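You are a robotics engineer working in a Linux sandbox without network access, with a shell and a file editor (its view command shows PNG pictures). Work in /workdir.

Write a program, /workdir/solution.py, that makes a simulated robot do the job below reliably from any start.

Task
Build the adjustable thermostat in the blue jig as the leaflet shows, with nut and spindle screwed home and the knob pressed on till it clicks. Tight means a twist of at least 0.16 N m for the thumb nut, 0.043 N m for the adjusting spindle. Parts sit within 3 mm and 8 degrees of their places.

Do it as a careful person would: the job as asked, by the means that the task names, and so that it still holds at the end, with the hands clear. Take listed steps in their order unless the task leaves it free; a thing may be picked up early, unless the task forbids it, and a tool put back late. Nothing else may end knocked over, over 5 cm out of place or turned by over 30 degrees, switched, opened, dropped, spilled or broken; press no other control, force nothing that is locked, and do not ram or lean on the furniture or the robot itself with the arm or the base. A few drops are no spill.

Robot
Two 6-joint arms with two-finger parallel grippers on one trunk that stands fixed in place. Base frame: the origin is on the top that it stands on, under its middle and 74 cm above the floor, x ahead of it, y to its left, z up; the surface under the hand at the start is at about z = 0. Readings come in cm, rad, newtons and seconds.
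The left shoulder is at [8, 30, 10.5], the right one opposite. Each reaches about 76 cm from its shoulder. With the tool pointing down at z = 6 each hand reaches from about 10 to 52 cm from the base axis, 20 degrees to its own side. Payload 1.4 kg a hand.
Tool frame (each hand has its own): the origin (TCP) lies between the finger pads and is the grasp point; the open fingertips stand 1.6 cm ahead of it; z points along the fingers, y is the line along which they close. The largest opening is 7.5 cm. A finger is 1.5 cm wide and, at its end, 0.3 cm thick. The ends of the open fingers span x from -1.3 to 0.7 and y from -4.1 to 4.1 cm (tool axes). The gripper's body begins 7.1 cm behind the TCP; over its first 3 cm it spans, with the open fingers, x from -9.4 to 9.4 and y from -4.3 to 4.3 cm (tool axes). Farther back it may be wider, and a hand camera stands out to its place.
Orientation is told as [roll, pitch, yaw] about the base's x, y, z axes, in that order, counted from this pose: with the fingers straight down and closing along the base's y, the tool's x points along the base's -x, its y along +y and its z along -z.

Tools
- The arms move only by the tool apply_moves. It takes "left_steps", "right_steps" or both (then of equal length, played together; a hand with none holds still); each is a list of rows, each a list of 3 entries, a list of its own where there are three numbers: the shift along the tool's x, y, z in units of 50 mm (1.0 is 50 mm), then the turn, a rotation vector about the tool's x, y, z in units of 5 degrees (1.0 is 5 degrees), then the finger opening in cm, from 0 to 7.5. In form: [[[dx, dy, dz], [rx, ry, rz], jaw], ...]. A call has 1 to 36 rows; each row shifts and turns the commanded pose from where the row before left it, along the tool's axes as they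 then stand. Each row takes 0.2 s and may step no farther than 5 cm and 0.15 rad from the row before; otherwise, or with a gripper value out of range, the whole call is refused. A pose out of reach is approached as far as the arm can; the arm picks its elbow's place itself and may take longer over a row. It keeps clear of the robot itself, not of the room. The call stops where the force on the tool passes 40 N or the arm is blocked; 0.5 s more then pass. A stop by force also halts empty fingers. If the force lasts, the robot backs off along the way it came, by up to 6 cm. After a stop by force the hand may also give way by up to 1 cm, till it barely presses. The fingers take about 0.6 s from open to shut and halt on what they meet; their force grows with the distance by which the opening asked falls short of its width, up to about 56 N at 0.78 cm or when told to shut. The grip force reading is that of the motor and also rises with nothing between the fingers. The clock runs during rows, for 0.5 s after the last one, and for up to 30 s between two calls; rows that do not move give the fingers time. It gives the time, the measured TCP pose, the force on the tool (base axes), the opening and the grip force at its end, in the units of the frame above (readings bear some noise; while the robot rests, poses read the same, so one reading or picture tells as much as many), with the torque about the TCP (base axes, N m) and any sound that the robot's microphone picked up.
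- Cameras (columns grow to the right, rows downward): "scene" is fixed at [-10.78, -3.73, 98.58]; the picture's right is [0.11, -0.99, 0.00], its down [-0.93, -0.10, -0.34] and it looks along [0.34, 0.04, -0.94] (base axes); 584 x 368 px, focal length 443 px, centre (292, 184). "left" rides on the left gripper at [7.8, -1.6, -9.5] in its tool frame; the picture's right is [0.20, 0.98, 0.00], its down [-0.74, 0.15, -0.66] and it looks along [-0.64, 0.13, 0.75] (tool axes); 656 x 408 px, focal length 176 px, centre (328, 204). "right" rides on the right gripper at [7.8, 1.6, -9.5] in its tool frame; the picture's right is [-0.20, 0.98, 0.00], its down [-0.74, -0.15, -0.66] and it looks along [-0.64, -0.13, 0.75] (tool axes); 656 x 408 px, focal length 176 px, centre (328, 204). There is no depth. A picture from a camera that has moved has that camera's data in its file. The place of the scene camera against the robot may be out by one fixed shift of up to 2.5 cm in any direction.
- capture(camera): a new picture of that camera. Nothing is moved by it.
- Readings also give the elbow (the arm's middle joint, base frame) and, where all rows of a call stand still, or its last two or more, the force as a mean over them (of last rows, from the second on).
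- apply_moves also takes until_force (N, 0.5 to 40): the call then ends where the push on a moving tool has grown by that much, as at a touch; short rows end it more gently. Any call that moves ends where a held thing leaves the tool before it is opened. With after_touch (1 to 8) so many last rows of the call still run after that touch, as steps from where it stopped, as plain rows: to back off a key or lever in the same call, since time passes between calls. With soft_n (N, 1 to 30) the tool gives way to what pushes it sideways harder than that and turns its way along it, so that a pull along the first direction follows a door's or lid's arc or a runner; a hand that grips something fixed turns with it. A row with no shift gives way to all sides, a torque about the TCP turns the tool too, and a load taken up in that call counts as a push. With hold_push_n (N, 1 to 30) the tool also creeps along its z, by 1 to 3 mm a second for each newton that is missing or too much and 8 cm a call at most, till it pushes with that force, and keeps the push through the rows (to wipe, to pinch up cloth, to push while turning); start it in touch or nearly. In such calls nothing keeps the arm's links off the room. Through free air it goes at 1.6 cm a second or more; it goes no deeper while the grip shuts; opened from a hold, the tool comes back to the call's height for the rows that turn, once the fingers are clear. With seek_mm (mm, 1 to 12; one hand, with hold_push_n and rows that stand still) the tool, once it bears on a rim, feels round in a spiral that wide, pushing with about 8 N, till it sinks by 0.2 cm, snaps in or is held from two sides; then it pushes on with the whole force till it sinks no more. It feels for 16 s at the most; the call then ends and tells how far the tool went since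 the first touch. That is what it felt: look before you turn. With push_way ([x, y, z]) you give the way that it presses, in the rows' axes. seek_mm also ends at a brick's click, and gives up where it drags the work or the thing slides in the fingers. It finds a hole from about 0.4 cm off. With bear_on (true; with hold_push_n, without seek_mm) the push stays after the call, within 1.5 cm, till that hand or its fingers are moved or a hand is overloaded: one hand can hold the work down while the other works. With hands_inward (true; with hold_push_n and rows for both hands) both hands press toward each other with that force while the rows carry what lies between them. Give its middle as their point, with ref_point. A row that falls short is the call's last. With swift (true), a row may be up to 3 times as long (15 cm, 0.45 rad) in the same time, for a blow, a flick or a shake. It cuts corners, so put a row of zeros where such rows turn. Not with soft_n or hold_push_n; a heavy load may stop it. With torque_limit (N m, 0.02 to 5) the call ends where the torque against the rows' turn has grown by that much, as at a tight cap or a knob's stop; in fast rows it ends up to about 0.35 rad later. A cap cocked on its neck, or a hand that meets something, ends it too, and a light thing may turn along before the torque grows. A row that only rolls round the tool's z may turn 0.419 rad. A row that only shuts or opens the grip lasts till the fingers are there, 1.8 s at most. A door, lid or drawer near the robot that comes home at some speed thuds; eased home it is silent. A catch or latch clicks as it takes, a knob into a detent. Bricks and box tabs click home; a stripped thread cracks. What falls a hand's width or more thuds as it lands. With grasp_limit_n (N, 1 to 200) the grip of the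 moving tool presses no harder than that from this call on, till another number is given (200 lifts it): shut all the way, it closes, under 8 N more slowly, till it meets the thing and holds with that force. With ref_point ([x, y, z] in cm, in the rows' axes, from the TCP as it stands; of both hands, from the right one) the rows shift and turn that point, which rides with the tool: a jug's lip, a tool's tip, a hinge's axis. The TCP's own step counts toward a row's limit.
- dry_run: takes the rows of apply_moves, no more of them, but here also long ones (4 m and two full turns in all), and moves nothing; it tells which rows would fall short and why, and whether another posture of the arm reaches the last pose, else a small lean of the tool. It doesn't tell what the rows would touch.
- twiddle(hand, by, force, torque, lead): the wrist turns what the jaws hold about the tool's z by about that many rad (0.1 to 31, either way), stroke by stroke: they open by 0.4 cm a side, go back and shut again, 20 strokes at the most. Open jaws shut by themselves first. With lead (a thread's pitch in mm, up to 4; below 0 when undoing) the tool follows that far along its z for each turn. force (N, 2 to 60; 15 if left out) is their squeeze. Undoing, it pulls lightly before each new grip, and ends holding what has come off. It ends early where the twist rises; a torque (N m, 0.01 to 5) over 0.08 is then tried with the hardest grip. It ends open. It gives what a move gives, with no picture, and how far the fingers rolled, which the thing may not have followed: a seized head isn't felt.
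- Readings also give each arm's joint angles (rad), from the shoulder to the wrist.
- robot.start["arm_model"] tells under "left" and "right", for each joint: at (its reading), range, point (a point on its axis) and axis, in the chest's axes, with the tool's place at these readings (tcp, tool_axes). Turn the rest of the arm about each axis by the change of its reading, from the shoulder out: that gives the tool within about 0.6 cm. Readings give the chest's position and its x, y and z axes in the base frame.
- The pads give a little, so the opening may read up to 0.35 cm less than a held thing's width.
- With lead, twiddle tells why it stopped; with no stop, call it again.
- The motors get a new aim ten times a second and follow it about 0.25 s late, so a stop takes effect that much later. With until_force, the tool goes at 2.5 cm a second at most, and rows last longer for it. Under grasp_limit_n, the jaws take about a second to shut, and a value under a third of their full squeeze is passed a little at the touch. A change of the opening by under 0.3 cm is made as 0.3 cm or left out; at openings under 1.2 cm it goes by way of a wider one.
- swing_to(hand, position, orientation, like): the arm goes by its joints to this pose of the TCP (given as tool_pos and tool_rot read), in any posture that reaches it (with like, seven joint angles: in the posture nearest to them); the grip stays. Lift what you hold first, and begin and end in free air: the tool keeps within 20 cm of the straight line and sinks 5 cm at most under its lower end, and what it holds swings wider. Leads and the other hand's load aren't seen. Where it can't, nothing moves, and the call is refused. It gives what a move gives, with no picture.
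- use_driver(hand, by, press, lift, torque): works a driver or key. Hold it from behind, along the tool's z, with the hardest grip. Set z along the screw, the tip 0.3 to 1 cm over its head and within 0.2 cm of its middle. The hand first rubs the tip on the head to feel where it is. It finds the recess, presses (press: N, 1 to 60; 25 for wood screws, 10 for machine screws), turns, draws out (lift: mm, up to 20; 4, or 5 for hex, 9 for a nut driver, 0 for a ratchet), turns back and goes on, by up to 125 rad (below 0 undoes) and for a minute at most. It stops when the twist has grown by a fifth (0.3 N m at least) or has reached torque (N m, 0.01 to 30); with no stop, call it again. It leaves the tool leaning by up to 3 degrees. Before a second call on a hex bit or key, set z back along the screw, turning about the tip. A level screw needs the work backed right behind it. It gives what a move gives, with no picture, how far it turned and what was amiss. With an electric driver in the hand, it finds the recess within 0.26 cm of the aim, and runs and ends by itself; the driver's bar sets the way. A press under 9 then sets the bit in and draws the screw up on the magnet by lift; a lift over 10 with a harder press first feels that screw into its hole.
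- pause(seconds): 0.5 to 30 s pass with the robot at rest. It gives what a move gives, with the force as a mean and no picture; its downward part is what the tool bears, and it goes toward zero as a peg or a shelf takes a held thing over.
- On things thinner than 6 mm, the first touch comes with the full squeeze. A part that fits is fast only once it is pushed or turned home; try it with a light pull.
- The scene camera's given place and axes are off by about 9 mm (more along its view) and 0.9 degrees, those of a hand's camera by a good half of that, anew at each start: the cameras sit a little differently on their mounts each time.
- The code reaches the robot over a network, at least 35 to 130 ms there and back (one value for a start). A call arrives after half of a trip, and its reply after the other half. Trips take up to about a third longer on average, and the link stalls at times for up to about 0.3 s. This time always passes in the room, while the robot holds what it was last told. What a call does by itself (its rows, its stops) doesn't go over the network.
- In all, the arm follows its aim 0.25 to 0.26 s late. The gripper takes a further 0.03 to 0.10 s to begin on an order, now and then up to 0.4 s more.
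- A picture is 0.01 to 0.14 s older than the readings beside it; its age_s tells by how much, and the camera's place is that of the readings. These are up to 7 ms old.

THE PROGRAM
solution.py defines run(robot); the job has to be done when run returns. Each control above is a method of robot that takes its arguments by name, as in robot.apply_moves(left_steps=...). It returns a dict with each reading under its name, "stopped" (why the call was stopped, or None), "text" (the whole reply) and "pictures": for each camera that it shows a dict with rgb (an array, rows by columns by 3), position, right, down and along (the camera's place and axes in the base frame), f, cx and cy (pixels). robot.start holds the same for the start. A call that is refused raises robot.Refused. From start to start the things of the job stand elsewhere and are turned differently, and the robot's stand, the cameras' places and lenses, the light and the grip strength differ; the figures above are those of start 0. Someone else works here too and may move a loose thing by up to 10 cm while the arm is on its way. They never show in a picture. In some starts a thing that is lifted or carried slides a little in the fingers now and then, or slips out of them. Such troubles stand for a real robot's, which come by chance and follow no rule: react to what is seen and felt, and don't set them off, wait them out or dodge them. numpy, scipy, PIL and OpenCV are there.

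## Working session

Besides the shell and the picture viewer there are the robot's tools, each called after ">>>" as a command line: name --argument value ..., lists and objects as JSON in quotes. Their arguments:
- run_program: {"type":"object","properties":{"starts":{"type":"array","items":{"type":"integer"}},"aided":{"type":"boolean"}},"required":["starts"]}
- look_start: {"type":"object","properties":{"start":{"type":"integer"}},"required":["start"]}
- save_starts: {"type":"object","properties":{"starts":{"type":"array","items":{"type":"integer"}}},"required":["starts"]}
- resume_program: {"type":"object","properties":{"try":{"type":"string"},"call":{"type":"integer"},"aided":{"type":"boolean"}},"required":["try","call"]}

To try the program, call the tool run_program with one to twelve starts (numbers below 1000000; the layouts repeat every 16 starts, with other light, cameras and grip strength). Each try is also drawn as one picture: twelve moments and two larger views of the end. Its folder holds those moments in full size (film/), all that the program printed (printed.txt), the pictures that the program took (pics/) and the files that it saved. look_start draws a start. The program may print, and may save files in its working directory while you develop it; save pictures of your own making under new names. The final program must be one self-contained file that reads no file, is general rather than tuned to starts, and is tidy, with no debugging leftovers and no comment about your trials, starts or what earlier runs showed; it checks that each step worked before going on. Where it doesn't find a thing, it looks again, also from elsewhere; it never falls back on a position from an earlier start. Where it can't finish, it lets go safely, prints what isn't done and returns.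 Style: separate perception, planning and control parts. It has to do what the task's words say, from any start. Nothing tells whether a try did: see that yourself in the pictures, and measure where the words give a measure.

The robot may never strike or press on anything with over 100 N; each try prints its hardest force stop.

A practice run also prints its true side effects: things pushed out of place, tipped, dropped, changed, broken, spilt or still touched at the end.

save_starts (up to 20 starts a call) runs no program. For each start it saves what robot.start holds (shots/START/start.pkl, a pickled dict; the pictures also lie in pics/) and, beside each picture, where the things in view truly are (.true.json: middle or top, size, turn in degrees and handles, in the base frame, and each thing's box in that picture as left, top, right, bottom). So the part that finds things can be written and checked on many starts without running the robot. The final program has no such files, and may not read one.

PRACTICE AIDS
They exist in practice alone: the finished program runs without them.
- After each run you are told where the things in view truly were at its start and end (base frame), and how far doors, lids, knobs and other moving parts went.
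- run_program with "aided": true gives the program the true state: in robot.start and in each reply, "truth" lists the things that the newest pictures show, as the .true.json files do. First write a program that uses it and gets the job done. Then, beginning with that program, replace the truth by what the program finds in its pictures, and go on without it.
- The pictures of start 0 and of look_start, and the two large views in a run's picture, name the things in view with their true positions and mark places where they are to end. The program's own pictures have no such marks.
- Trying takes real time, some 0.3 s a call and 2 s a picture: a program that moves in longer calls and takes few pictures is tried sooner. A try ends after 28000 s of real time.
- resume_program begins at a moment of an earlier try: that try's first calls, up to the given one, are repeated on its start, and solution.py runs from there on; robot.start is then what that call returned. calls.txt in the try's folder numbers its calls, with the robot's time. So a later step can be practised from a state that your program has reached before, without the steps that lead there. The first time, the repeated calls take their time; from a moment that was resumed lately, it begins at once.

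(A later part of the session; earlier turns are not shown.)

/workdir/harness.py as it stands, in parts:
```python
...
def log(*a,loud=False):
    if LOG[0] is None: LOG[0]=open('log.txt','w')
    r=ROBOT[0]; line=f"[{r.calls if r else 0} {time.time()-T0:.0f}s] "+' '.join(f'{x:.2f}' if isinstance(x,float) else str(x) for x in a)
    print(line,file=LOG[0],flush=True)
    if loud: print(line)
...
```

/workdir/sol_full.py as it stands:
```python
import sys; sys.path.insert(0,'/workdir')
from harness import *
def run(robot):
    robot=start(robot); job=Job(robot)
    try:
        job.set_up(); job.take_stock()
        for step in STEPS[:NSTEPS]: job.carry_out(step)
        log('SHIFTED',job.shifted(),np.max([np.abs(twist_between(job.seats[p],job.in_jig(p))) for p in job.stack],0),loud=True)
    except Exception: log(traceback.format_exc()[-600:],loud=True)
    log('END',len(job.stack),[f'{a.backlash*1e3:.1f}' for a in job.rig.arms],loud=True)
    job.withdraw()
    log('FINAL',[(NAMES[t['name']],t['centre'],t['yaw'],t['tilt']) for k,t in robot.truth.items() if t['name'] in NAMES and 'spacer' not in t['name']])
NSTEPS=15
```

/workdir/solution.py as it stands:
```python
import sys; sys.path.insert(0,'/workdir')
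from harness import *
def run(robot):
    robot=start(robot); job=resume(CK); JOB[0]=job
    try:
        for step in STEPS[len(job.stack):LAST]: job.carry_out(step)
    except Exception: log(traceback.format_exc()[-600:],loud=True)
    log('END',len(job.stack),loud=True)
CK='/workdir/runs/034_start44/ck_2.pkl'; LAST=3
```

```bash
cd /workdir && cp sol_full.py solution.py; cat > rep.sh <<'EOF'
for r in runs/$1_*; do echo "== ${r#runs/} $(grep -c . $r/calls.txt) calls; lowers: $(grep "LOWER" $r/log.txt | awk '$5=="False"{print $4}' | sort | uniq -c | awk '{printf "%s:%s ",$2,$1}')"; grep "RECOVER\|HOOKERROR" $r/log.txt | cut -c1-130 | head -${2:-6}; done
EOF
```

```text
(no output)
```

>>> run_program --starts '[49,50,51,52,53,54,55,56,57,58,59,60]' --aided true

```text
start 49: the program ran to its end; ended at 2236 s after 3468 calls; force stops 0; side effects: none; picture: runs/039_start49/film.png
truly, at the start (base frame, cm): thermostat bracket middle [16.3, 1.2, 2.1], turned -23.0 degrees; bimetal strip middle [26.1, 21.0, 1.8], turned -90.0 degrees; ceramic push pin middle [37.7, -7.9, 0.7], turned 139.0 degrees; square ceramic tube middle [35.8, 18.3, 1.5], turned 12.0 degrees; ceramic spacer middle [30.4, -18.6, 1.9], turned -62.0 degrees; copper contact blade middle [30.9, 22.1, 1.6], turned -90.0 degrees; ceramic spacer middle [25.5, -19.0, 2.7], turned -90.0 degrees; brass contact blade middle [34.2, 20.8, 1.4], turned -90.0 degrees; ceramic spacer middle [25.5, -23.4, 2.7], turned -90.0 degrees; steel bridge middle [38.6, 21.0, 1.8], turned -90.0 degrees; washer middle [35.6, -16.9, 1.7], turned -106.0 degrees; red stop ring middle [30.3, -23.4, 2.6], turned -90.0 degrees; thumb nut middle [43.2, 4.9, 0.6], turned 73.0 degrees; adjusting spindle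 middle [32.9, -32.9, 0.9], turned 58.0 degrees; black knob middle [42.4, -31.6, 0.9], turned 43.0 degrees; stiff-lead thermostat middle [37.6, -41.2, 4.7], turned -84.0 degrees
truly, at the end (base frame, cm): thermostat bracket middle [27.5, 1.0, 4.0], turned -91.0 degrees; bimetal strip middle [27.6, 1.3, 2.8], turned -89.0 degrees; ceramic spacer middle [27.5, 3.1, 4.3], turned 58.0 degrees; copper contact blade middle [27.5, 2.9, 3.3], turned -90.0 degrees; ceramic spacer middle [27.5, 3.1, 3.6], turned -29.0 degrees; brass contact blade middle [27.5, 2.4, 3.8], turned -90.0 degrees; ceramic spacer middle [27.6, 3.2, 2.8], turned -101.0 degrees; steel bridge middle [27.5, 0.7, 5.0], turned -91.0 degrees; washer middle [27.5, 3.1, 4.9], turned 53.0 degrees; red stop ring middle [27.4, 0.3, 7.6], turned 51.0 degrees; thumb nut middle [27.5, 3.1, 5.6], turned 24.0 degrees; adjusting spindle middle [27.5, 0.4, 6.6], turned 175.0 degrees; black knob middle [27.5, 0.4, 8.7], turned 102.0 degrees; stiff-lead thermostat middle [37.6, -41.2, 4.7], turned -84.0 degrees; stiff-lead thermostat middle [31.4, -41.1, 4.7], turned -77.0 degrees; stiff-lead thermostat middle [37.6, -47.3, 4.7], turned -103.0 degrees
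[3453 3238s] SHIFTED [] [0.15 0.06 0.06 0.03 0.03 0.02]
[3453 3238s] END 15 ['1.0', '1.2']

start 50: the program ran to its end; ended at 2339 s after 3321 calls; force stops 0; side effects: none; picture: runs/039_start50/film.png
truly, at the start (base frame, cm): thermostat bracket middle [12.1, 0.4, 2.1], turned 0.0 degrees; bimetal strip middle [20.4, 25.8, 1.8], turned -90.0 degrees; ceramic push pin middle [37.1, 17.5, 0.7], turned -155.0 degrees; square ceramic tube middle [23.5, 16.0, 1.0], turned -2.0 degrees; ceramic spacer middle [20.5, -9.6, 2.7], turned -90.0 degrees; copper contact blade middle [25.0, 25.7, 1.6], turned -85.0 degrees; ceramic spacer middle [20.5, -14.0, 2.7], turned -90.0 degrees; brass contact blade middle [30.4, 25.8, 1.4], turned -93.0 degrees; ceramic spacer middle [28.2, -14.1, 1.9], turned -73.0 degrees; steel bridge middle [34.5, 25.4, 1.8], turned -92.0 degrees; red stop ring middle [25.3, -18.4, 2.6], turned -90.0 degrees; thumb nut middle [28.9, -24.8, 0.6], turned -112.0 degrees; adjusting spindle middle [37.2, -16.3, 0.9], turned 143.0 degrees; black knob middle [31.4, 4.2, 0.9], turned -24.0 degrees; stiff-lead thermostat middle [32.6, -36.2, 4.7], turned -84.0 degrees; stiff-lead thermostat middle [32.6, -42.3, 4.7], turned -103.0 degrees
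truly, at the end (base frame, cm): thermostat bracket middle [22.5, 6.0, 4.0], turned -91.0 degrees; bimetal strip middle [22.6, 6.2, 2.8], turned -89.0 degrees; ceramic spacer middle [22.4, 8.1, 4.3], turned -140.0 degrees; copper contact blade middle [22.5, 7.8, 3.3], turned -91.0 degrees; ceramic spacer middle [22.5, 8.1, 3.6], turned -66.0 degrees; brass contact blade middle [22.5, 7.4, 3.8], turned -88.0 degrees; ceramic spacer middle [22.5, 8.1, 2.8], turned 72.0 degrees; steel bridge middle [22.4, 5.6, 5.0], turned -91.0 degrees; red stop ring middle [22.5, 5.4, 7.6], turned -166.0 degrees; thumb nut middle [22.5, 8.1, 5.6], turned -112.0 degrees; adjusting spindle middle [22.4, 5.3, 6.6], turned -144.0 degrees; black knob middle [22.4, 5.4, 8.7], turned -40.0 degrees; thermostat leaflet middle [53.8, 11.9, 13.3], turned -96.0 degrees; stiff-lead thermostat middle [32.6, -36.2, 4.7], turned -84.0 degrees; stiff-lead thermostat middle [32.6, -42.3, 4.7], turned -103.0 degrees; stiff-lead thermostat middle [26.4, -36.1, 4.7], turned -77.0 degrees
[3307 3539s] SHIFTED [] [0.1  0.11 0.04 0.06 0.06 0.04]
[3307 3539s] END 15 ['1.0', '1.0']

start 51: the program ran to its end; ended at 2499 s after 4290 calls; force stops 0; side effects: none; picture: runs/039_start51/film.png
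truly, at the start (base frame, cm): thermostat bracket middle [41.6, -24.5, 2.1], turned -58.0 degrees; bimetal strip middle [20.9, 25.6, 1.8], turned -88.0 degrees; ceramic spacer middle [20.5, -9.6, 2.7], turned -90.0 degrees; copper contact blade middle [24.6, 26.8, 1.6], turned -86.0 degrees; ceramic spacer middle [27.2, -14.2, 1.9], turned -75.0 degrees; brass contact blade middle [28.2, 26.5, 1.4], turned -90.0 degrees; ceramic spacer middle [20.5, -18.4, 2.7], turned -90.0 degrees; steel bridge middle [34.3, 25.9, 1.8], turned -85.0 degrees; red stop ring middle [25.3, -18.4, 2.6], turned -90.0 degrees; thumb nut middle [14.4, -24.2, 0.6], turned 17.0 degrees; adjusting spindle middle [32.3, 15.4, 0.9], turned 85.0 degrees; black knob middle [9.4, 13.3, 0.9], turned 143.0 degrees; stiff-lead thermostat middle [32.6, -36.2, 4.7], turned -84.0 degrees; stiff-lead thermostat middle [32.6, -42.3, 4.7], turned -103.0 degrees; stiff-lead thermostat middle [26.4, -36.1, 4.7], turned -77.0 degrees; thermostat leaflet middle [49.4, 4.2, 13.3], turned -86.0 degrees
truly, at the end (base frame, cm): thermostat bracket middle [22.5, 6.0, 4.0], turned -91.0 degrees; bimetal strip middle [22.6, 6.3, 2.8], turned -89.0 degrees; ceramic spacer middle [22.6, 8.1, 3.6], turned -153.0 degrees; copper contact blade middle [22.5, 7.9, 3.3], turned -90.0 degrees; ceramic spacer middle [22.5, 8.1, 4.3], turned 45.0 degrees; brass contact blade middle [22.5, 7.4, 3.8], turned -90.0 degrees; ceramic spacer middle [22.5, 8.2, 2.8], turned -73.0 degrees; steel bridge middle [22.5, 5.7, 5.0], turned -91.0 degrees; red stop ring middle [22.5, 5.4, 7.6], turned -163.0 degrees; thumb nut middle [22.5, 8.1, 5.6], turned -47.0 degrees; adjusting spindle middle [22.5, 5.4, 6.6], turned -42.0 degrees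; black knob middle [22.5, 5.4, 8.7], turned 110.0 degrees; stiff-lead thermostat middle [32.6, -36.2, 4.7], turned -84.0 degrees; stiff-lead thermostat middle [26.4, -36.1, 4.7], turned -77.0 degrees; stiff-lead thermostat middle [26.4, -42.4, 4.7], turned -97.0 degrees; thermostat leaflet middle [49.4, 4.2, 13.3], turned -86.0 degrees
Trying again to fit the bimetal: the left arm was stopped: stopped in row 2 (left hand): the held thing left the tool; the commanded pose is now the measured one.
[4275 3821s] SHIFTED [] [0.17 0.13 0.05 0.02 0.03 0.06]
[4275 3821s] END 15 ['1.0', '1.0']

start 52: the program ran to its end; ended at 2967 s after 4912 calls; force stops 0; side effects: none; picture: runs/039_start52/film.png
truly, at the start (base frame, cm): thermostat bracket middle [9.9, 12.4, 2.1], turned 90.0 degrees; bimetal strip middle [20.4, 30.8, 1.8], turned -90.0 degrees; square ceramic tube middle [28.0, -19.0, 1.0], turned 158.0 degrees; ceramic spacer middle [20.5, -4.6, 2.7], turned -90.0 degrees; copper contact blade middle [24.5, 30.1, 1.6], turned -90.0 degrees; ceramic spacer middle [27.5, -8.2, 1.9], turned -105.0 degrees; brass contact blade middle [29.2, 30.7, 1.4], turned -99.0 degrees; ceramic spacer middle [20.5, -13.4, 2.7], turned -90.0 degrees; steel bridge middle [34.5, 31.4, 1.8], turned -81.0 degrees; washer middle [25.3, -4.6, 2.5], turned -90.0 degrees; red stop ring middle [25.3, -13.4, 2.6], turned -90.0 degrees; thumb nut middle [31.0, 4.5, 0.6], turned 163.0 degrees; adjusting spindle middle [32.0, 17.4, 0.9], turned 108.0 degrees; black knob middle [39.0, -20.9, 0.9], turned -50.0 degrees; stiff-lead thermostat middle [32.6, -31.2, 4.7], turned -84.0 degrees; stiff-lead thermostat middle [32.6, -37.3, 4.7], turned -103.0 degrees
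truly, at the end (base frame, cm): thermostat bracket middle [22.5, 11.0, 4.0], turned -90.0 degrees; bimetal strip middle [22.5, 11.3, 2.8], turned -90.0 degrees; ceramic spacer middle [22.5, 13.1, 4.3], turned -48.0 degrees; copper contact blade middle [22.5, 12.9, 3.3], turned -94.0 degrees; ceramic spacer middle [22.5, 13.1, 2.8], turned 48.0 degrees; brass contact blade middle [22.4, 12.4, 3.8], turned -93.0 degrees; ceramic spacer middle [22.5, 13.1, 3.6], turned 54.0 degrees; steel bridge middle [22.4, 10.6, 5.0], turned -90.0 degrees; red stop ring middle [22.5, 10.4, 7.6], turned -83.0 degrees; thumb nut middle [22.5, 13.1, 5.6], turned 130.0 degrees; adjusting spindle middle [22.4, 10.3, 6.6], turned -169.0 degrees; black knob middle [22.4, 10.3, 8.7], turned 8.0 degrees; thermostat leaflet middle [51.5, 9.8, 13.3], turned -102.0 degrees; stiff-lead thermostat middle [32.6, -31.2, 4.7], turned -84.0 degrees; stiff-lead thermostat middle [32.6, -37.3, 4.7], turned -103.0 degrees; stiff-lead thermostat middle [26.4, -31.1, 4.7], turned -77.0 degrees
Trying again to fit the bracket: the left arm was stopped: stopped in row 6 (left hand): the held thing left the tool; the commanded pose is now the measured one.
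Trying again to fit the copper: the left arm was stopped: stopped in row 2 (left hand): the held thing left the tool; the commanded pose is now the measured one.
Trying again to fit the spindle: the spindle is not where it was.
[4899 4258s] SHIFTED [] [0.08 0.06 0.07 0.06 0.04 0.05]
[4899 4258s] END 15 ['1.0', '1.0']

start 53: the program ran to its end; ended at 2328 s after 3431 calls; force stops 0; side effects: none; picture: runs/039_start53/film.png
truly, at the start (base frame, cm): thermostat bracket middle [43.5, -3.5, 2.1], turned -86.0 degrees; bimetal strip middle [25.2, 20.7, 1.8], turned -91.0 degrees; square ceramic tube middle [30.2, 14.0, 1.0], turned 121.0 degrees; ceramic spacer middle [25.5, -14.6, 2.7], turned -90.0 degrees; copper contact blade middle [29.8, 21.0, 1.6], turned -90.0 degrees; ceramic spacer middle [27.8, -18.7, 1.9], turned -96.0 degrees; brass contact blade middle [34.4, 20.9, 1.4], turned -92.0 degrees; ceramic spacer middle [34.8, -23.2, 1.9], turned -52.0 degrees; steel bridge middle [38.5, 21.3, 1.8], turned -84.0 degrees; washer middle [33.9, -18.7, 1.7], turned -76.0 degrees; red stop ring middle [30.3, -23.4, 2.6], turned -90.0 degrees; thumb nut middle [22.9, 10.3, 0.6], turned 13.0 degrees; adjusting spindle middle [39.3, 9.8, 0.9], turned -35.0 degrees; black knob middle [34.6, -4.3, 0.9], turned 62.0 degrees; stiff-lead thermostat middle [37.6, -41.2, 4.7], turned -84.0 degrees; stiff-lead thermostat middle [31.4, -41.1, 4.7], turned -77.0 degrees
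truly, at the end (base frame, cm): thermostat bracket middle [27.5, 1.0, 4.0], turned -90.0 degrees; bimetal strip middle [27.5, 1.2, 2.8], turned -89.0 degrees; ceramic spacer middle [27.4, 3.1, 2.8], turned -45.0 degrees; copper contact blade middle [27.4, 2.8, 3.3], turned -90.0 degrees; ceramic spacer middle [27.4, 3.0, 3.6], turned -79.0 degrees; brass contact blade middle [27.4, 2.3, 3.8], turned -91.0 degrees; ceramic spacer middle [27.4, 3.0, 4.3], turned 99.0 degrees; steel bridge middle [27.4, 0.6, 5.0], turned -90.0 degrees; washer middle [27.4, 3.1, 4.9], turned -156.0 degrees; red stop ring middle [27.4, 0.3, 7.6], turned 54.0 degrees; thumb nut middle [27.5, 3.1, 5.6], turned 47.0 degrees; adjusting spindle middle [27.4, 0.3, 6.6], turned 57.0 degrees; black knob middle [27.4, 0.3, 8.7], turned 75.0 degrees; stiff-lead thermostat middle [37.6, -41.2, 4.7], turned -84.0 degrees; stiff-lead thermostat middle [31.4, -41.1, 4.7], turned -77.0 degrees; stiff-lead thermostat middle [31.4, -47.4, 4.7], turned -97.0 degrees
Trying again to fit the knob: the knob is not where it was.
[3417 3506s] SHIFTED [] [0.08 0.09 0.06 0.04 0.02 0.04]
[3417 3506s] END 15 ['1.0', '1.0']

start 54: the program ran to its end; ended at 3073 s after 4165 calls; force stops 0; side effects: none; picture: runs/039_start54/film.png
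truly, at the start (base frame, cm): thermostat bracket middle [41.9, -8.8, 2.1], turned -61.0 degrees; bimetal strip middle [25.4, 20.8, 1.8], turned -90.0 degrees; square ceramic tube middle [16.9, -16.3, 1.0], turned 91.0 degrees; ceramic spacer middle [30.4, -18.5, 1.9], turned -98.0 degrees; copper contact blade middle [29.1, 20.5, 1.6], turned -95.0 degrees; ceramic spacer middle [25.5, -19.0, 2.7], turned -90.0 degrees; brass contact blade middle [34.2, 20.8, 1.4], turned -90.0 degrees; ceramic spacer middle [34.4, -22.9, 1.9], turned -93.0 degrees; steel bridge middle [38.9, 21.6, 1.8], turned -101.0 degrees; washer middle [33.8, -18.5, 1.7], turned -90.0 degrees; red stop ring middle [30.3, -23.4, 2.6], turned -90.0 degrees; thumb nut middle [44.7, -0.7, 0.6], turned 144.0 degrees; adjusting spindle middle [18.7, 11.2, 0.9], turned -52.0 degrees; black knob middle [33.3, -5.9, 0.9], turned 63.0 degrees; stiff-lead thermostat middle [37.6, -41.2, 4.7], turned -84.0 degrees; stiff-lead thermostat middle [31.4, -41.1, 4.7], turned -77.0 degrees
truly, at the end (base frame, cm): thermostat bracket middle [27.5, 1.0, 4.0], turned -91.0 degrees; bimetal strip middle [27.6, 1.2, 2.8], turned -88.0 degrees; ceramic spacer middle [27.5, 3.1, 2.8], turned -5.0 degrees; copper contact blade middle [27.5, 2.8, 3.3], turned -90.0 degrees; ceramic spacer middle [27.5, 3.0, 3.6], turned -27.0 degrees; brass contact blade middle [27.5, 2.3, 3.8], turned -90.0 degrees; ceramic spacer middle [27.5, 3.0, 4.3], turned -12.0 degrees; steel bridge middle [27.4, 0.6, 5.0], turned -90.0 degrees; red stop ring middle [27.5, 0.3, 7.6], turned 101.0 degrees; thumb nut middle [27.5, 3.1, 5.6], turned 105.0 degrees; adjusting spindle middle [27.4, 0.3, 6.6], turned -92.0 degrees; black knob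 middle [27.4, 0.3, 8.7], turned 78.0 degrees; stiff-lead thermostat middle [37.6, -41.2, 4.7], turned -84.0 degrees; stiff-lead thermostat middle [31.4, -41.1, 4.7], turned -77.0 degrees; stiff-lead thermostat middle [37.6, -47.3, 4.7], turned -103.0 degrees; stiff-lead thermostat middle [31.4, -47.4, 4.7], turned -97.0 degrees
Trying again to fit the spacer: the spacer is not where it was.
Trying again to fit the washer: the right arm was stopped: stopped in row 13 (right hand): the held thing left the tool; the commanded pose is now the measured one.
[4152 4122s] SHIFTED [] [0.1  0.11 0.06 0.04 0.02 0.02]
[4152 4122s] END 15 ['1.0', '1.0']

start 55: the program ran to its end; ended at 3299 s after 4180 calls; force stops 0; side effects: none; picture: runs/039_start55/film.png
truly, at the start (base frame, cm): thermostat bracket middle [11.8, 5.9, 2.1], turned -4.0 degrees; bimetal strip middle [19.5, 20.5, 1.8], turned -84.0 degrees; ceramic push pin middle [37.0, 1.1, 0.7], turned -6.0 degrees; square ceramic tube middle [33.6, 14.5, 1.0], turned -137.0 degrees; ceramic spacer middle [20.5, -14.6, 2.7], turned -90.0 degrees; copper contact blade middle [23.2, 19.8, 1.6], turned -91.0 degrees; ceramic spacer middle [29.3, -22.0, 1.9], turned -92.0 degrees; brass contact blade middle [28.6, 21.5, 1.4], turned -90.0 degrees; ceramic spacer middle [23.7, -18.7, 1.9], turned -119.0 degrees; steel bridge middle [34.2, 22.0, 1.8], turned -86.0 degrees; red stop ring middle [25.3, -23.4, 2.6], turned -90.0 degrees; thumb nut middle [40.6, -19.8, 0.6], turned -171.0 degrees; adjusting spindle middle [16.5, -24.5, 0.9], turned 51.0 degrees; black knob middle [19.8, -32.4, 0.9], turned -50.0 degrees; stiff-lead thermostat middle [32.6, -41.2, 4.7], turned -84.0 degrees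; stiff-lead thermostat middle [26.4, -41.1, 4.7], turned -77.0 degrees
truly, at the end (base frame, cm): thermostat bracket middle [22.5, 1.0, 4.0], turned -91.0 degrees; bimetal strip middle [22.6, 1.3, 2.8], turned -86.0 degrees; ceramic spacer middle [22.6, 3.1, 3.6], turned -40.0 degrees; copper contact blade middle [22.5, 2.8, 3.3], turned -90.0 degrees; ceramic spacer middle [22.6, 3.0, 2.8], turned -100.0 degrees; brass contact blade middle [22.5, 2.3, 3.8], turned -91.0 degrees; ceramic spacer middle [22.5, 3.1, 4.3], turned 179.0 degrees; steel bridge middle [22.5, 0.6, 5.0], turned -91.0 degrees; red stop ring middle [22.5, 0.3, 7.6], turned -146.0 degrees; thumb nut middle [22.5, 3.1, 5.6], turned 161.0 degrees; adjusting spindle middle [22.5, 0.4, 6.6], turned -58.0 degrees; black knob middle [22.5, 0.4, 8.7], turned -34.0 degrees; stiff-lead thermostat middle [32.6, -41.2, 4.7], turned -84.0 degrees; stiff-lead thermostat middle [26.4, -41.1, 4.7], turned -77.0 degrees; thermostat leaflet middle [56.1, 3.9, 13.3], turned -86.0 degrees; stiff-lead thermostat middle [20.2, -41.0, 4.7], turned -94.0 degrees
Trying again to fit the pin: there is no clear way for the left arm.
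Trying again to fit the pin: there is no clear way for the left arm.
Trying again to fit the pin: there is no clear way for the left arm.
Trying again to fit the pin: there is no clear way for the left arm.
Trying again to fit the pin: there is no clear way for the left arm.
Trying again to fit the pin: there is no clear way for the left arm.
Trying again to fit the pin: there is no clear way for the left arm.
Trying again to fit the pin: there is no clear way for the left arm.
Trying again to fit the pin: there is no clear way for the left arm.
Trying again to fit the nut: the nut is not where it was.
[4166 4099s] SHIFTED [] [0.14 0.09 0.04 0.03 0.03 0.04]
[4166 4099s] END 15 ['1.0', '1.0']

start 56: the program ran to its end; ended at 2359 s after 3821 calls; force stops 0; side effects: none; picture: runs/039_start56/film.png
truly, at the start (base frame, cm): thermostat bracket middle [37.3, -7.5, 2.1], turned 107.0 degrees; bimetal strip middle [19.3, 25.6, 1.8], turned -87.0 degrees; square ceramic tube middle [16.2, -19.4, 1.0], turned 45.0 degrees; ceramic spacer middle [25.8, -14.2, 1.9], turned -109.0 degrees; copper contact blade middle [24.5, 25.5, 1.6], turned -92.0 degrees; ceramic spacer middle [20.5, -14.0, 2.7], turned -90.0 degrees; brass contact blade middle [29.2, 25.8, 1.4], turned -90.0 degrees; ceramic spacer middle [20.5, -18.4, 2.7], turned -90.0 degrees; steel bridge middle [34.0, 25.2, 1.8], turned -94.0 degrees; red stop ring middle [25.3, -18.4, 2.6], turned -90.0 degrees; thumb nut middle [11.4, 14.1, 0.6], turned -165.0 degrees; adjusting spindle middle [29.2, 11.3, 0.9], turned 179.0 degrees; black knob middle [35.9, 2.7, 0.9], turned 101.0 degrees; stiff-lead thermostat middle [32.6, -36.2, 4.7], turned -84.0 degrees; stiff-lead thermostat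 middle [32.6, -42.3, 4.7], turned -103.0 degrees; stiff-lead thermostat middle [26.4, -36.1, 4.7], turned -77.0 degrees
truly, at the end (base frame, cm): thermostat bracket middle [22.5, 6.0, 4.0], turned -91.0 degrees; bimetal strip middle [22.6, 6.2, 2.8], turned -88.0 degrees; ceramic spacer middle [22.5, 8.0, 2.8], turned 114.0 degrees; copper contact blade middle [22.5, 7.8, 3.3], turned -90.0 degrees; ceramic spacer middle [22.5, 8.1, 3.6], turned 58.0 degrees; brass contact blade middle [22.5, 7.4, 3.8], turned -90.0 degrees; ceramic spacer middle [22.5, 8.0, 4.3], turned 165.0 degrees; steel bridge middle [22.5, 5.6, 5.0], turned -90.0 degrees; red stop ring middle [22.5, 5.4, 7.6], turned -163.0 degrees; thumb nut middle [22.5, 8.1, 5.6], turned 135.0 degrees; adjusting spindle middle [22.5, 5.3, 6.6], turned 154.0 degrees; black knob middle [22.5, 5.4, 8.7], turned 85.0 degrees; stiff-lead thermostat middle [32.6, -36.2, 4.7], turned -84.0 degrees; stiff-lead thermostat middle [32.6, -42.3, 4.7], turned -103.0 degrees; stiff-lead thermostat middle [26.4, -36.1, 4.7], turned -77.0 degrees; thermostat leaflet middle [55.7, 6.1, 13.3], turned -83.0 degrees
Trying again to fit the bracket: the bracket is not where it was.
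[3806 3577s] SHIFTED [] [0.16 0.11 0.04 0.09 0.04 0.01]
[3806 3577s] END 15 ['1.0', '1.0']

start 57: the program ran to its end; ended at 3202 s after 4234 calls; force stops 0; side effects: none; picture: runs/039_start57/film.png
truly, at the start (base frame, cm): thermostat bracket middle [1.9, 10.0, 2.1], turned 148.0 degrees; bimetal strip middle [19.4, 35.8, 1.8], turned -83.0 degrees; square ceramic tube middle [38.7, -11.7, 1.0], turned -129.0 degrees; ceramic spacer middle [20.5, 0.4, 2.7], turned -90.0 degrees; copper contact blade middle [25.2, 34.9, 1.6], turned -93.0 degrees; ceramic spacer middle [22.9, -3.6, 1.9], turned -97.0 degrees; brass contact blade middle [28.8, 36.0, 1.4], turned -88.0 degrees; ceramic spacer middle [20.6, -8.5, 2.7], turned -95.0 degrees; steel bridge middle [34.5, 36.5, 1.8], turned -84.0 degrees; red stop ring middle [25.3, -8.4, 2.6], turned -90.0 degrees; thumb nut middle [31.2, -18.3, 0.6], turned 124.0 degrees; adjusting spindle middle [37.0, 6.5, 0.9], turned -153.0 degrees; black knob middle [9.3, 0.3, 0.9], turned -96.0 degrees; thermostat leaflet middle [52.1, 24.6, 13.3], turned -88.0 degrees; stiff-lead thermostat middle [32.6, -32.3, 4.7], turned -103.0 degrees; stiff-lead thermostat middle [32.6, -26.2, 4.7], turned -84.0 degrees
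truly, at the end (base frame, cm): thermostat bracket middle [22.5, 16.0, 4.0], turned -90.0 degrees; bimetal strip middle [22.5, 16.2, 2.8], turned -90.0 degrees; ceramic spacer middle [22.5, 18.1, 3.6], turned -60.0 degrees; copper contact blade middle [22.5, 17.8, 3.3], turned -92.0 degrees; ceramic spacer middle [22.5, 18.1, 4.3], turned -160.0 degrees; brass contact blade middle [22.5, 17.3, 3.8], turned -90.0 degrees; ceramic spacer middle [22.5, 18.1, 2.8], turned -57.0 degrees; steel bridge middle [22.5, 15.6, 5.0], turned -90.0 degrees; red stop ring middle [22.5, 15.3, 7.6], turned -168.0 degrees; thumb nut middle [22.5, 18.1, 5.6], turned 169.0 degrees; adjusting spindle middle [22.5, 15.3, 6.6], turned 81.0 degrees; black knob middle [22.5, 15.4, 8.7], turned -66.0 degrees; thermostat leaflet middle [52.1, 24.6, 13.3], turned -88.0 degrees; stiff-lead thermostat middle [32.6, -32.3, 4.7], turned -103.0 degrees; stiff-lead thermostat middle [32.6, -26.2, 4.7], turned -84.0 degrees; stiff-lead thermostat middle [26.4, -32.4, 4.7], turned -97.0 degrees
Trying again to fit the nut: the right arm was stopped: stopped in row 13 (right hand): the held thing left the tool; the commanded pose is now the measured one.
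[4224 4303s] SHIFTED [] [0.12 0.12 0.05 0.07 0.03 0.06]
[4224 4303s] END 15 ['1.0', '1.0']

start 58: the program ran to its end; ended at 6046 s after 6190 calls; force stops 0; side effects: none; picture: runs/039_start58/film.png
truly, at the start (base frame, cm): thermostat bracket middle [19.0, -8.1, 2.1], turned 37.0 degrees; bimetal strip middle [25.4, 20.8, 1.8], turned -90.0 degrees; ceramic push pin middle [32.1, 8.8, 0.7], turned 169.0 degrees; square ceramic tube middle [45.7, -11.3, 1.0], turned 134.0 degrees; ceramic spacer middle [25.5, -14.6, 2.7], turned -90.0 degrees; copper contact blade middle [28.8, 20.9, 1.6], turned -91.0 degrees; ceramic spacer middle [35.0, -19.3, 1.9], turned -84.0 degrees; brass contact blade middle [33.5, 21.1, 1.4], turned -94.0 degrees; ceramic spacer middle [25.5, -19.0, 2.7], turned -89.0 degrees; steel bridge middle [38.3, 21.5, 1.8], turned -99.0 degrees; washer middle [31.4, -15.5, 1.7], turned -96.0 degrees; red stop ring middle [30.3, -23.4, 2.6], turned -90.0 degrees; thumb nut middle [35.4, 12.8, 0.6], turned 50.0 degrees; adjusting spindle middle [46.5, 5.2, 0.9], turned -80.0 degrees; black knob middle [36.0, -7.5, 0.9], turned 116.0 degrees; stiff-lead thermostat middle [37.6, -41.2, 4.7], turned -84.0 degrees
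truly, at the end (base frame, cm): thermostat bracket middle [30.1, 9.4, 2.1], turned -25.0 degrees; bimetal strip middle [29.9, 9.5, 0.9], turned -25.0 degrees; ceramic spacer middle [28.3, 10.3, 1.7], turned 20.0 degrees; copper contact blade middle [28.5, 10.2, 1.4], turned -25.0 degrees; ceramic spacer middle [28.3, 10.3, 2.4], turned 81.0 degrees; brass contact blade middle [29.0, 10.0, 1.9], turned -25.0 degrees; ceramic spacer middle [28.3, 10.3, 0.9], turned 133.0 degrees; steel bridge middle [30.5, 9.2, 3.1], turned -26.0 degrees; red stop ring middle [30.3, -23.4, 2.6], turned -90.0 degrees; thumb nut middle [28.3, 10.3, 3.7], turned -26.0 degrees; adjusting spindle middle [46.5, 5.2, 0.9], turned -80.0 degrees; black knob middle [36.0, -7.5, 0.9], turned 116.0 degrees; stiff-lead thermostat middle [37.6, -47.3, 4.7], turned -103.0 degrees; thermostat leaflet middle [61.0, -7.8, 13.3], turned -96.0 degrees; stiff-lead thermostat middle [31.4, -47.4, 4.7], turned -97.0 degrees; stiff-lead thermostat middle [25.2, -47.5, 4.7], turned -78.0 degrees
Trying again to fit the washer: the right arm was stopped: stopped in row 2 (right hand): the held thing left the tool; the commanded pose is now the measured one.
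Trying again to fit the washer: the right arm was stopped: stopped in row 2 (right hand): the held thing left the tool; the commanded pose is now the measured one.
Trying again to screw the nut home: the left arm was stopped: stopped in row 1 (left hand): the held thing left the tool; the commanded pose is now the measured one.
Trying again to screw the nut home: the nut does not come tight.
Trying again to screw the nut home: the nut does not come tight.
Trying again to screw the nut home: the nut does not come tight.
Trying again to screw the nut home: the nut does not come tight.
Trying again to screw the nut home: the nut does not come tight.
Trying again to screw the nut home: the nut does not come tight.
Trying again to screw the nut home: the nut does not come tight.
Trying again to screw the nut home: the nut does not come tight.
Trying again to screw the nut home: the nut does not come tight.
Trying again to screw the nut home: the nut does not come tight.
Trying again to screw the nut home: the nut does not come tight.
[6184 5529s] PS]: job.carry_out(step)
                                ~~~~~~~~~~~~~^^^^^^
  File "/workdir/harness.py", line 63, in g
    t=time.time(); r=f(self,*a,**k)
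                     ~^^^^^^^^^^^^^
  File "/workdir/src/i_job.py", line 572, in carry_out
    self.persist(f"screw the {step.name} home", lambda: self.screw_home(self.stack[-1], step))
    ~~~~~~~~~~~~^^^^^^^^^^^^^^^^^^^^^^^^^^^^^^^^^^^^^^^^^^^^^^^^^^^^^^^^^^^^^^^^^^^^^^^^^^^^^^
  File "/workdir/src/i_job.py", line 565, in persist
    raise Failure(f"it was not possible to {what}")
i_job.Failure: it was not possible to screw the nut home

[6184 5529s] END 12 ['1.0', '1.0']

start 59: the program ran to its end; ended at 2290 s after 3459 calls; force stops 0; side effects: none; picture: runs/039_start59/film.png
truly, at the start (base frame, cm): thermostat bracket middle [35.7, -8.3, 2.1], turned 36.0 degrees; bimetal strip middle [24.2, 15.9, 1.8], turned -89.0 degrees; square ceramic tube middle [30.7, -15.9, 1.0], turned -103.0 degrees; ceramic spacer middle [35.2, -21.9, 1.9], turned -56.0 degrees; copper contact blade middle [29.0, 16.3, 1.6], turned -86.0 degrees; ceramic spacer middle [25.5, -24.0, 2.7], turned -90.0 degrees; brass contact blade middle [34.1, 16.2, 1.4], turned -93.0 degrees; ceramic spacer middle [25.5, -28.4, 2.7], turned -90.0 degrees; steel bridge middle [38.6, 16.0, 1.8], turned -90.0 degrees; washer middle [28.9, -21.7, 1.7], turned -96.0 degrees; red stop ring middle [30.3, -28.4, 2.6], turned -90.0 degrees; thumb nut middle [41.1, -23.1, 0.6], turned -102.0 degrees; adjusting spindle middle [42.1, 3.2, 0.9], turned 46.0 degrees; black knob middle [34.8, -1.1, 0.9], turned -49.0 degrees; stiff-lead thermostat middle [37.6, -46.2, 4.7], turned -84.0 degrees; stiff-lead thermostat middle [31.4, -46.1, 4.7], turned -77.0 degrees
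truly, at the end (base frame, cm): thermostat bracket middle [27.5, -4.0, 4.0], turned -91.0 degrees; bimetal strip middle [27.5, -3.8, 2.8], turned -90.0 degrees; ceramic spacer middle [27.5, -1.9, 2.8], turned -68.0 degrees; copper contact blade middle [27.5, -2.2, 3.3], turned -91.0 degrees; ceramic spacer middle [27.5, -1.9, 4.3], turned -124.0 degrees; brass contact blade middle [27.5, -2.6, 3.8], turned -90.0 degrees; ceramic spacer middle [27.4, -1.9, 3.6], turned 3.0 degrees; steel bridge middle [27.5, -4.4, 5.0], turned -91.0 degrees; washer middle [27.5, -1.9, 4.9], turned -121.0 degrees; red stop ring middle [27.4, -4.7, 7.6], turned -149.0 degrees; thumb nut middle [27.5, -1.9, 5.6], turned 180.0 degrees; adjusting spindle middle [27.4, -4.7, 6.6], turned -56.0 degrees; black knob middle [27.4, -4.7, 8.7], turned -52.0 degrees; stiff-lead thermostat middle [37.6, -46.2, 4.7], turned -84.0 degrees; stiff-lead thermostat middle [31.4, -46.1, 4.7], turned -77.0 degrees; stiff-lead thermostat middle [37.6, -52.3, 4.7], turned -103.0 degrees
[3445 3641s] SHIFTED [] [0.08 0.07 0.08 0.04 0.03 0.03]
[3445 3641s] END 15 ['1.0', '1.0']

start 60: the program ran to its end; ended at 2430 s after 3498 calls; force stops 0; side effects: none; picture: runs/039_start60/film.png
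truly, at the start (base frame, cm): thermostat bracket middle [13.9, 14.2, 2.1], turned -22.0 degrees; bimetal strip middle [19.2, 24.1, 1.7], turned -88.0 degrees; square ceramic tube middle [40.4, 15.5, 1.0], turned -71.0 degrees; ceramic spacer middle [24.3, -13.5, 1.9], turned -86.0 degrees; copper contact blade middle [22.9, 26.5, 1.6], turned -86.0 degrees; ceramic spacer middle [20.5, -14.0, 2.7], turned -90.0 degrees; brass contact blade middle [29.2, 25.8, 1.4], turned -90.0 degrees; ceramic spacer middle [31.3, -13.9, 1.9], turned -63.0 degrees; steel bridge middle [32.9, 26.4, 1.8], turned -87.0 degrees; red stop ring middle [25.3, -18.4, 2.6], turned -90.0 degrees; thumb nut middle [35.3, -2.1, 0.6], turned 121.0 degrees; adjusting spindle middle [13.9, -5.5, 0.9], turned 155.0 degrees; black knob middle [33.5, -25.1, 0.9], turned -126.0 degrees; stiff-lead thermostat middle [32.6, -36.2, 4.7], turned -84.0 degrees; stiff-lead thermostat middle [32.6, -42.3, 4.7], turned -103.0 degrees; stiff-lead thermostat middle [26.4, -36.1, 4.7], turned -77.0 degrees
truly, at the end (base frame, cm): thermostat bracket middle [22.5, 6.0, 4.0], turned -90.0 degrees; bimetal strip middle [22.4, 6.2, 2.8], turned -91.0 degrees; ceramic spacer middle [22.4, 8.0, 4.3], turned -158.0 degrees; copper contact blade middle [22.5, 7.7, 3.3], turned -90.0 degrees; ceramic spacer middle [22.5, 8.0, 3.6], turned 59.0 degrees; brass contact blade middle [22.5, 7.3, 3.8], turned -90.0 degrees; ceramic spacer middle [22.5, 8.0, 2.8], turned 85.0 degrees; steel bridge middle [22.4, 5.6, 5.0], turned -90.0 degrees; washer middle [22.4, 8.1, 4.9], turned 177.0 degrees; red stop ring middle [22.4, 5.3, 7.6], turned -162.0 degrees; thumb nut middle [22.5, 8.1, 5.6], turned -28.0 degrees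; adjusting spindle middle [22.4, 5.3, 6.6], turned -138.0 degrees; black knob middle [22.4, 5.3, 8.7], turned -82.0 degrees; stiff-lead thermostat middle [32.6, -42.3, 4.7], turned -103.0 degrees; stiff-lead thermostat middle [26.4, -36.1, 4.7], turned -77.0 degrees; thermostat leaflet middle [53.3, -4.8, 13.3], turned -87.0 degrees
[3484 3404s] SHIFTED [] [0.18 0.11 0.04 0.06 0.02 0.05]
[3484 3404s] END 15 ['1.0', '1.0']
```

```bash
cd /workdir; sh rep.sh 039 2>&1 | tail -80
```

```text
== 039_start49 3468 calls; lowers: 
== 039_start50 3321 calls; lowers: 
== 039_start51 4290 calls; lowers: 
[750 479s] RECOVER the left arm was stopped: stopped in row 2 (left hand): the held thing left the tool; the commanded pose is now
== 039_start52 4912 calls; lowers: ring:1 
[500 401s] RECOVER the left arm was stopped: stopped in row 6 (left hand): the held thing left the tool; the commanded pose is now
[2325 1144s] RECOVER the left arm was stopped: stopped in row 2 (left hand): the held thing left the tool; the commanded pose is n
[4135 3193s] RECOVER the spindle is not where it was T[37.3, 15.3, 0.9] 8/90 z[-0.4, 2.2]
== 039_start53 3431 calls; lowers: 
[3226 3304s] RECOVER the knob is not where it was T[43.4, -6.7, 0.9] 60/0 z[0.0, 1.7]
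== 039_start54 4165 calls; lowers: 
[2112 1191s] RECOVER the spacer is not where it was T[37.3, -22.0, 1.9] -106/0 z[1.6, 2.2]
[2602 1513s] RECOVER the right arm was stopped: stopped in row 13 (right hand): the held thing left the tool; the commanded pose i
== 039_start55 4180 calls; lowers: bracket:1 
[1156 791s] RECOVER there is no clear way for the left arm T[22.5, 1.2, 2.8] -89/0 z[2.4, 3.1]
[1172 819s] RECOVER there is no clear way for the left arm T[22.5, 1.2, 2.8] -89/0 z[2.4, 3.1]
[1185 849s] RECOVER there is no clear way for the left arm T[22.5, 1.2, 2.8] -89/0 z[2.4, 3.1]
[1198 877s] RECOVER there is no clear way for the left arm T[22.5, 1.2, 2.8] -89/0 z[2.4, 3.1]
[1213 910s] RECOVER there is no clear way for the left arm T[22.5, 1.2, 2.8] -89/0 z[2.4, 3.1]
[1226 936s] RECOVER there is no clear way for the left arm T[22.5, 1.2, 2.8] -89/0 z[2.4, 3.1]
== 039_start56 3821 calls; lowers: 
[338 318s] RECOVER the bracket is not where it was T[38.9, -15.7, 2.1] 107/0 z[0.0, 4.2]
== 039_start57 4234 calls; lowers: 
[2915 1842s] RECOVER the right arm was stopped: stopped in row 13 (right hand): the held thing left the tool; the commanded pose i
== 039_start58 6190 calls; lowers: 
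[2786 1638s] RECOVER the right arm was stopped: stopped in row 2 (right hand): the held thing left the tool; the commanded pose is
[2885 1715s] RECOVER the right arm was stopped: stopped in row 2 (right hand): the held thing left the tool; the commanded pose is
[3284 3169s] RECOVER the left arm was stopped: stopped in row 1 (left hand): the held thing left the tool; the commanded pose is n
[3622 3689s] RECOVER the nut does not come tight T[28.3, 10.3, 3.7] -26/0 z[3.1, 4.3]
[3870 3864s] RECOVER the nut does not come tight T[28.3, 10.3, 3.7] -26/0 z[3.1, 4.3]
[4110 4030s] RECOVER the nut does not come tight T[28.3, 10.3, 3.7] -26/0 z[3.1, 4.3]
== 039_start59 3459 calls; lowers: brass:1 copper:1 
== 039_start60 3498 calls; lowers: 
```

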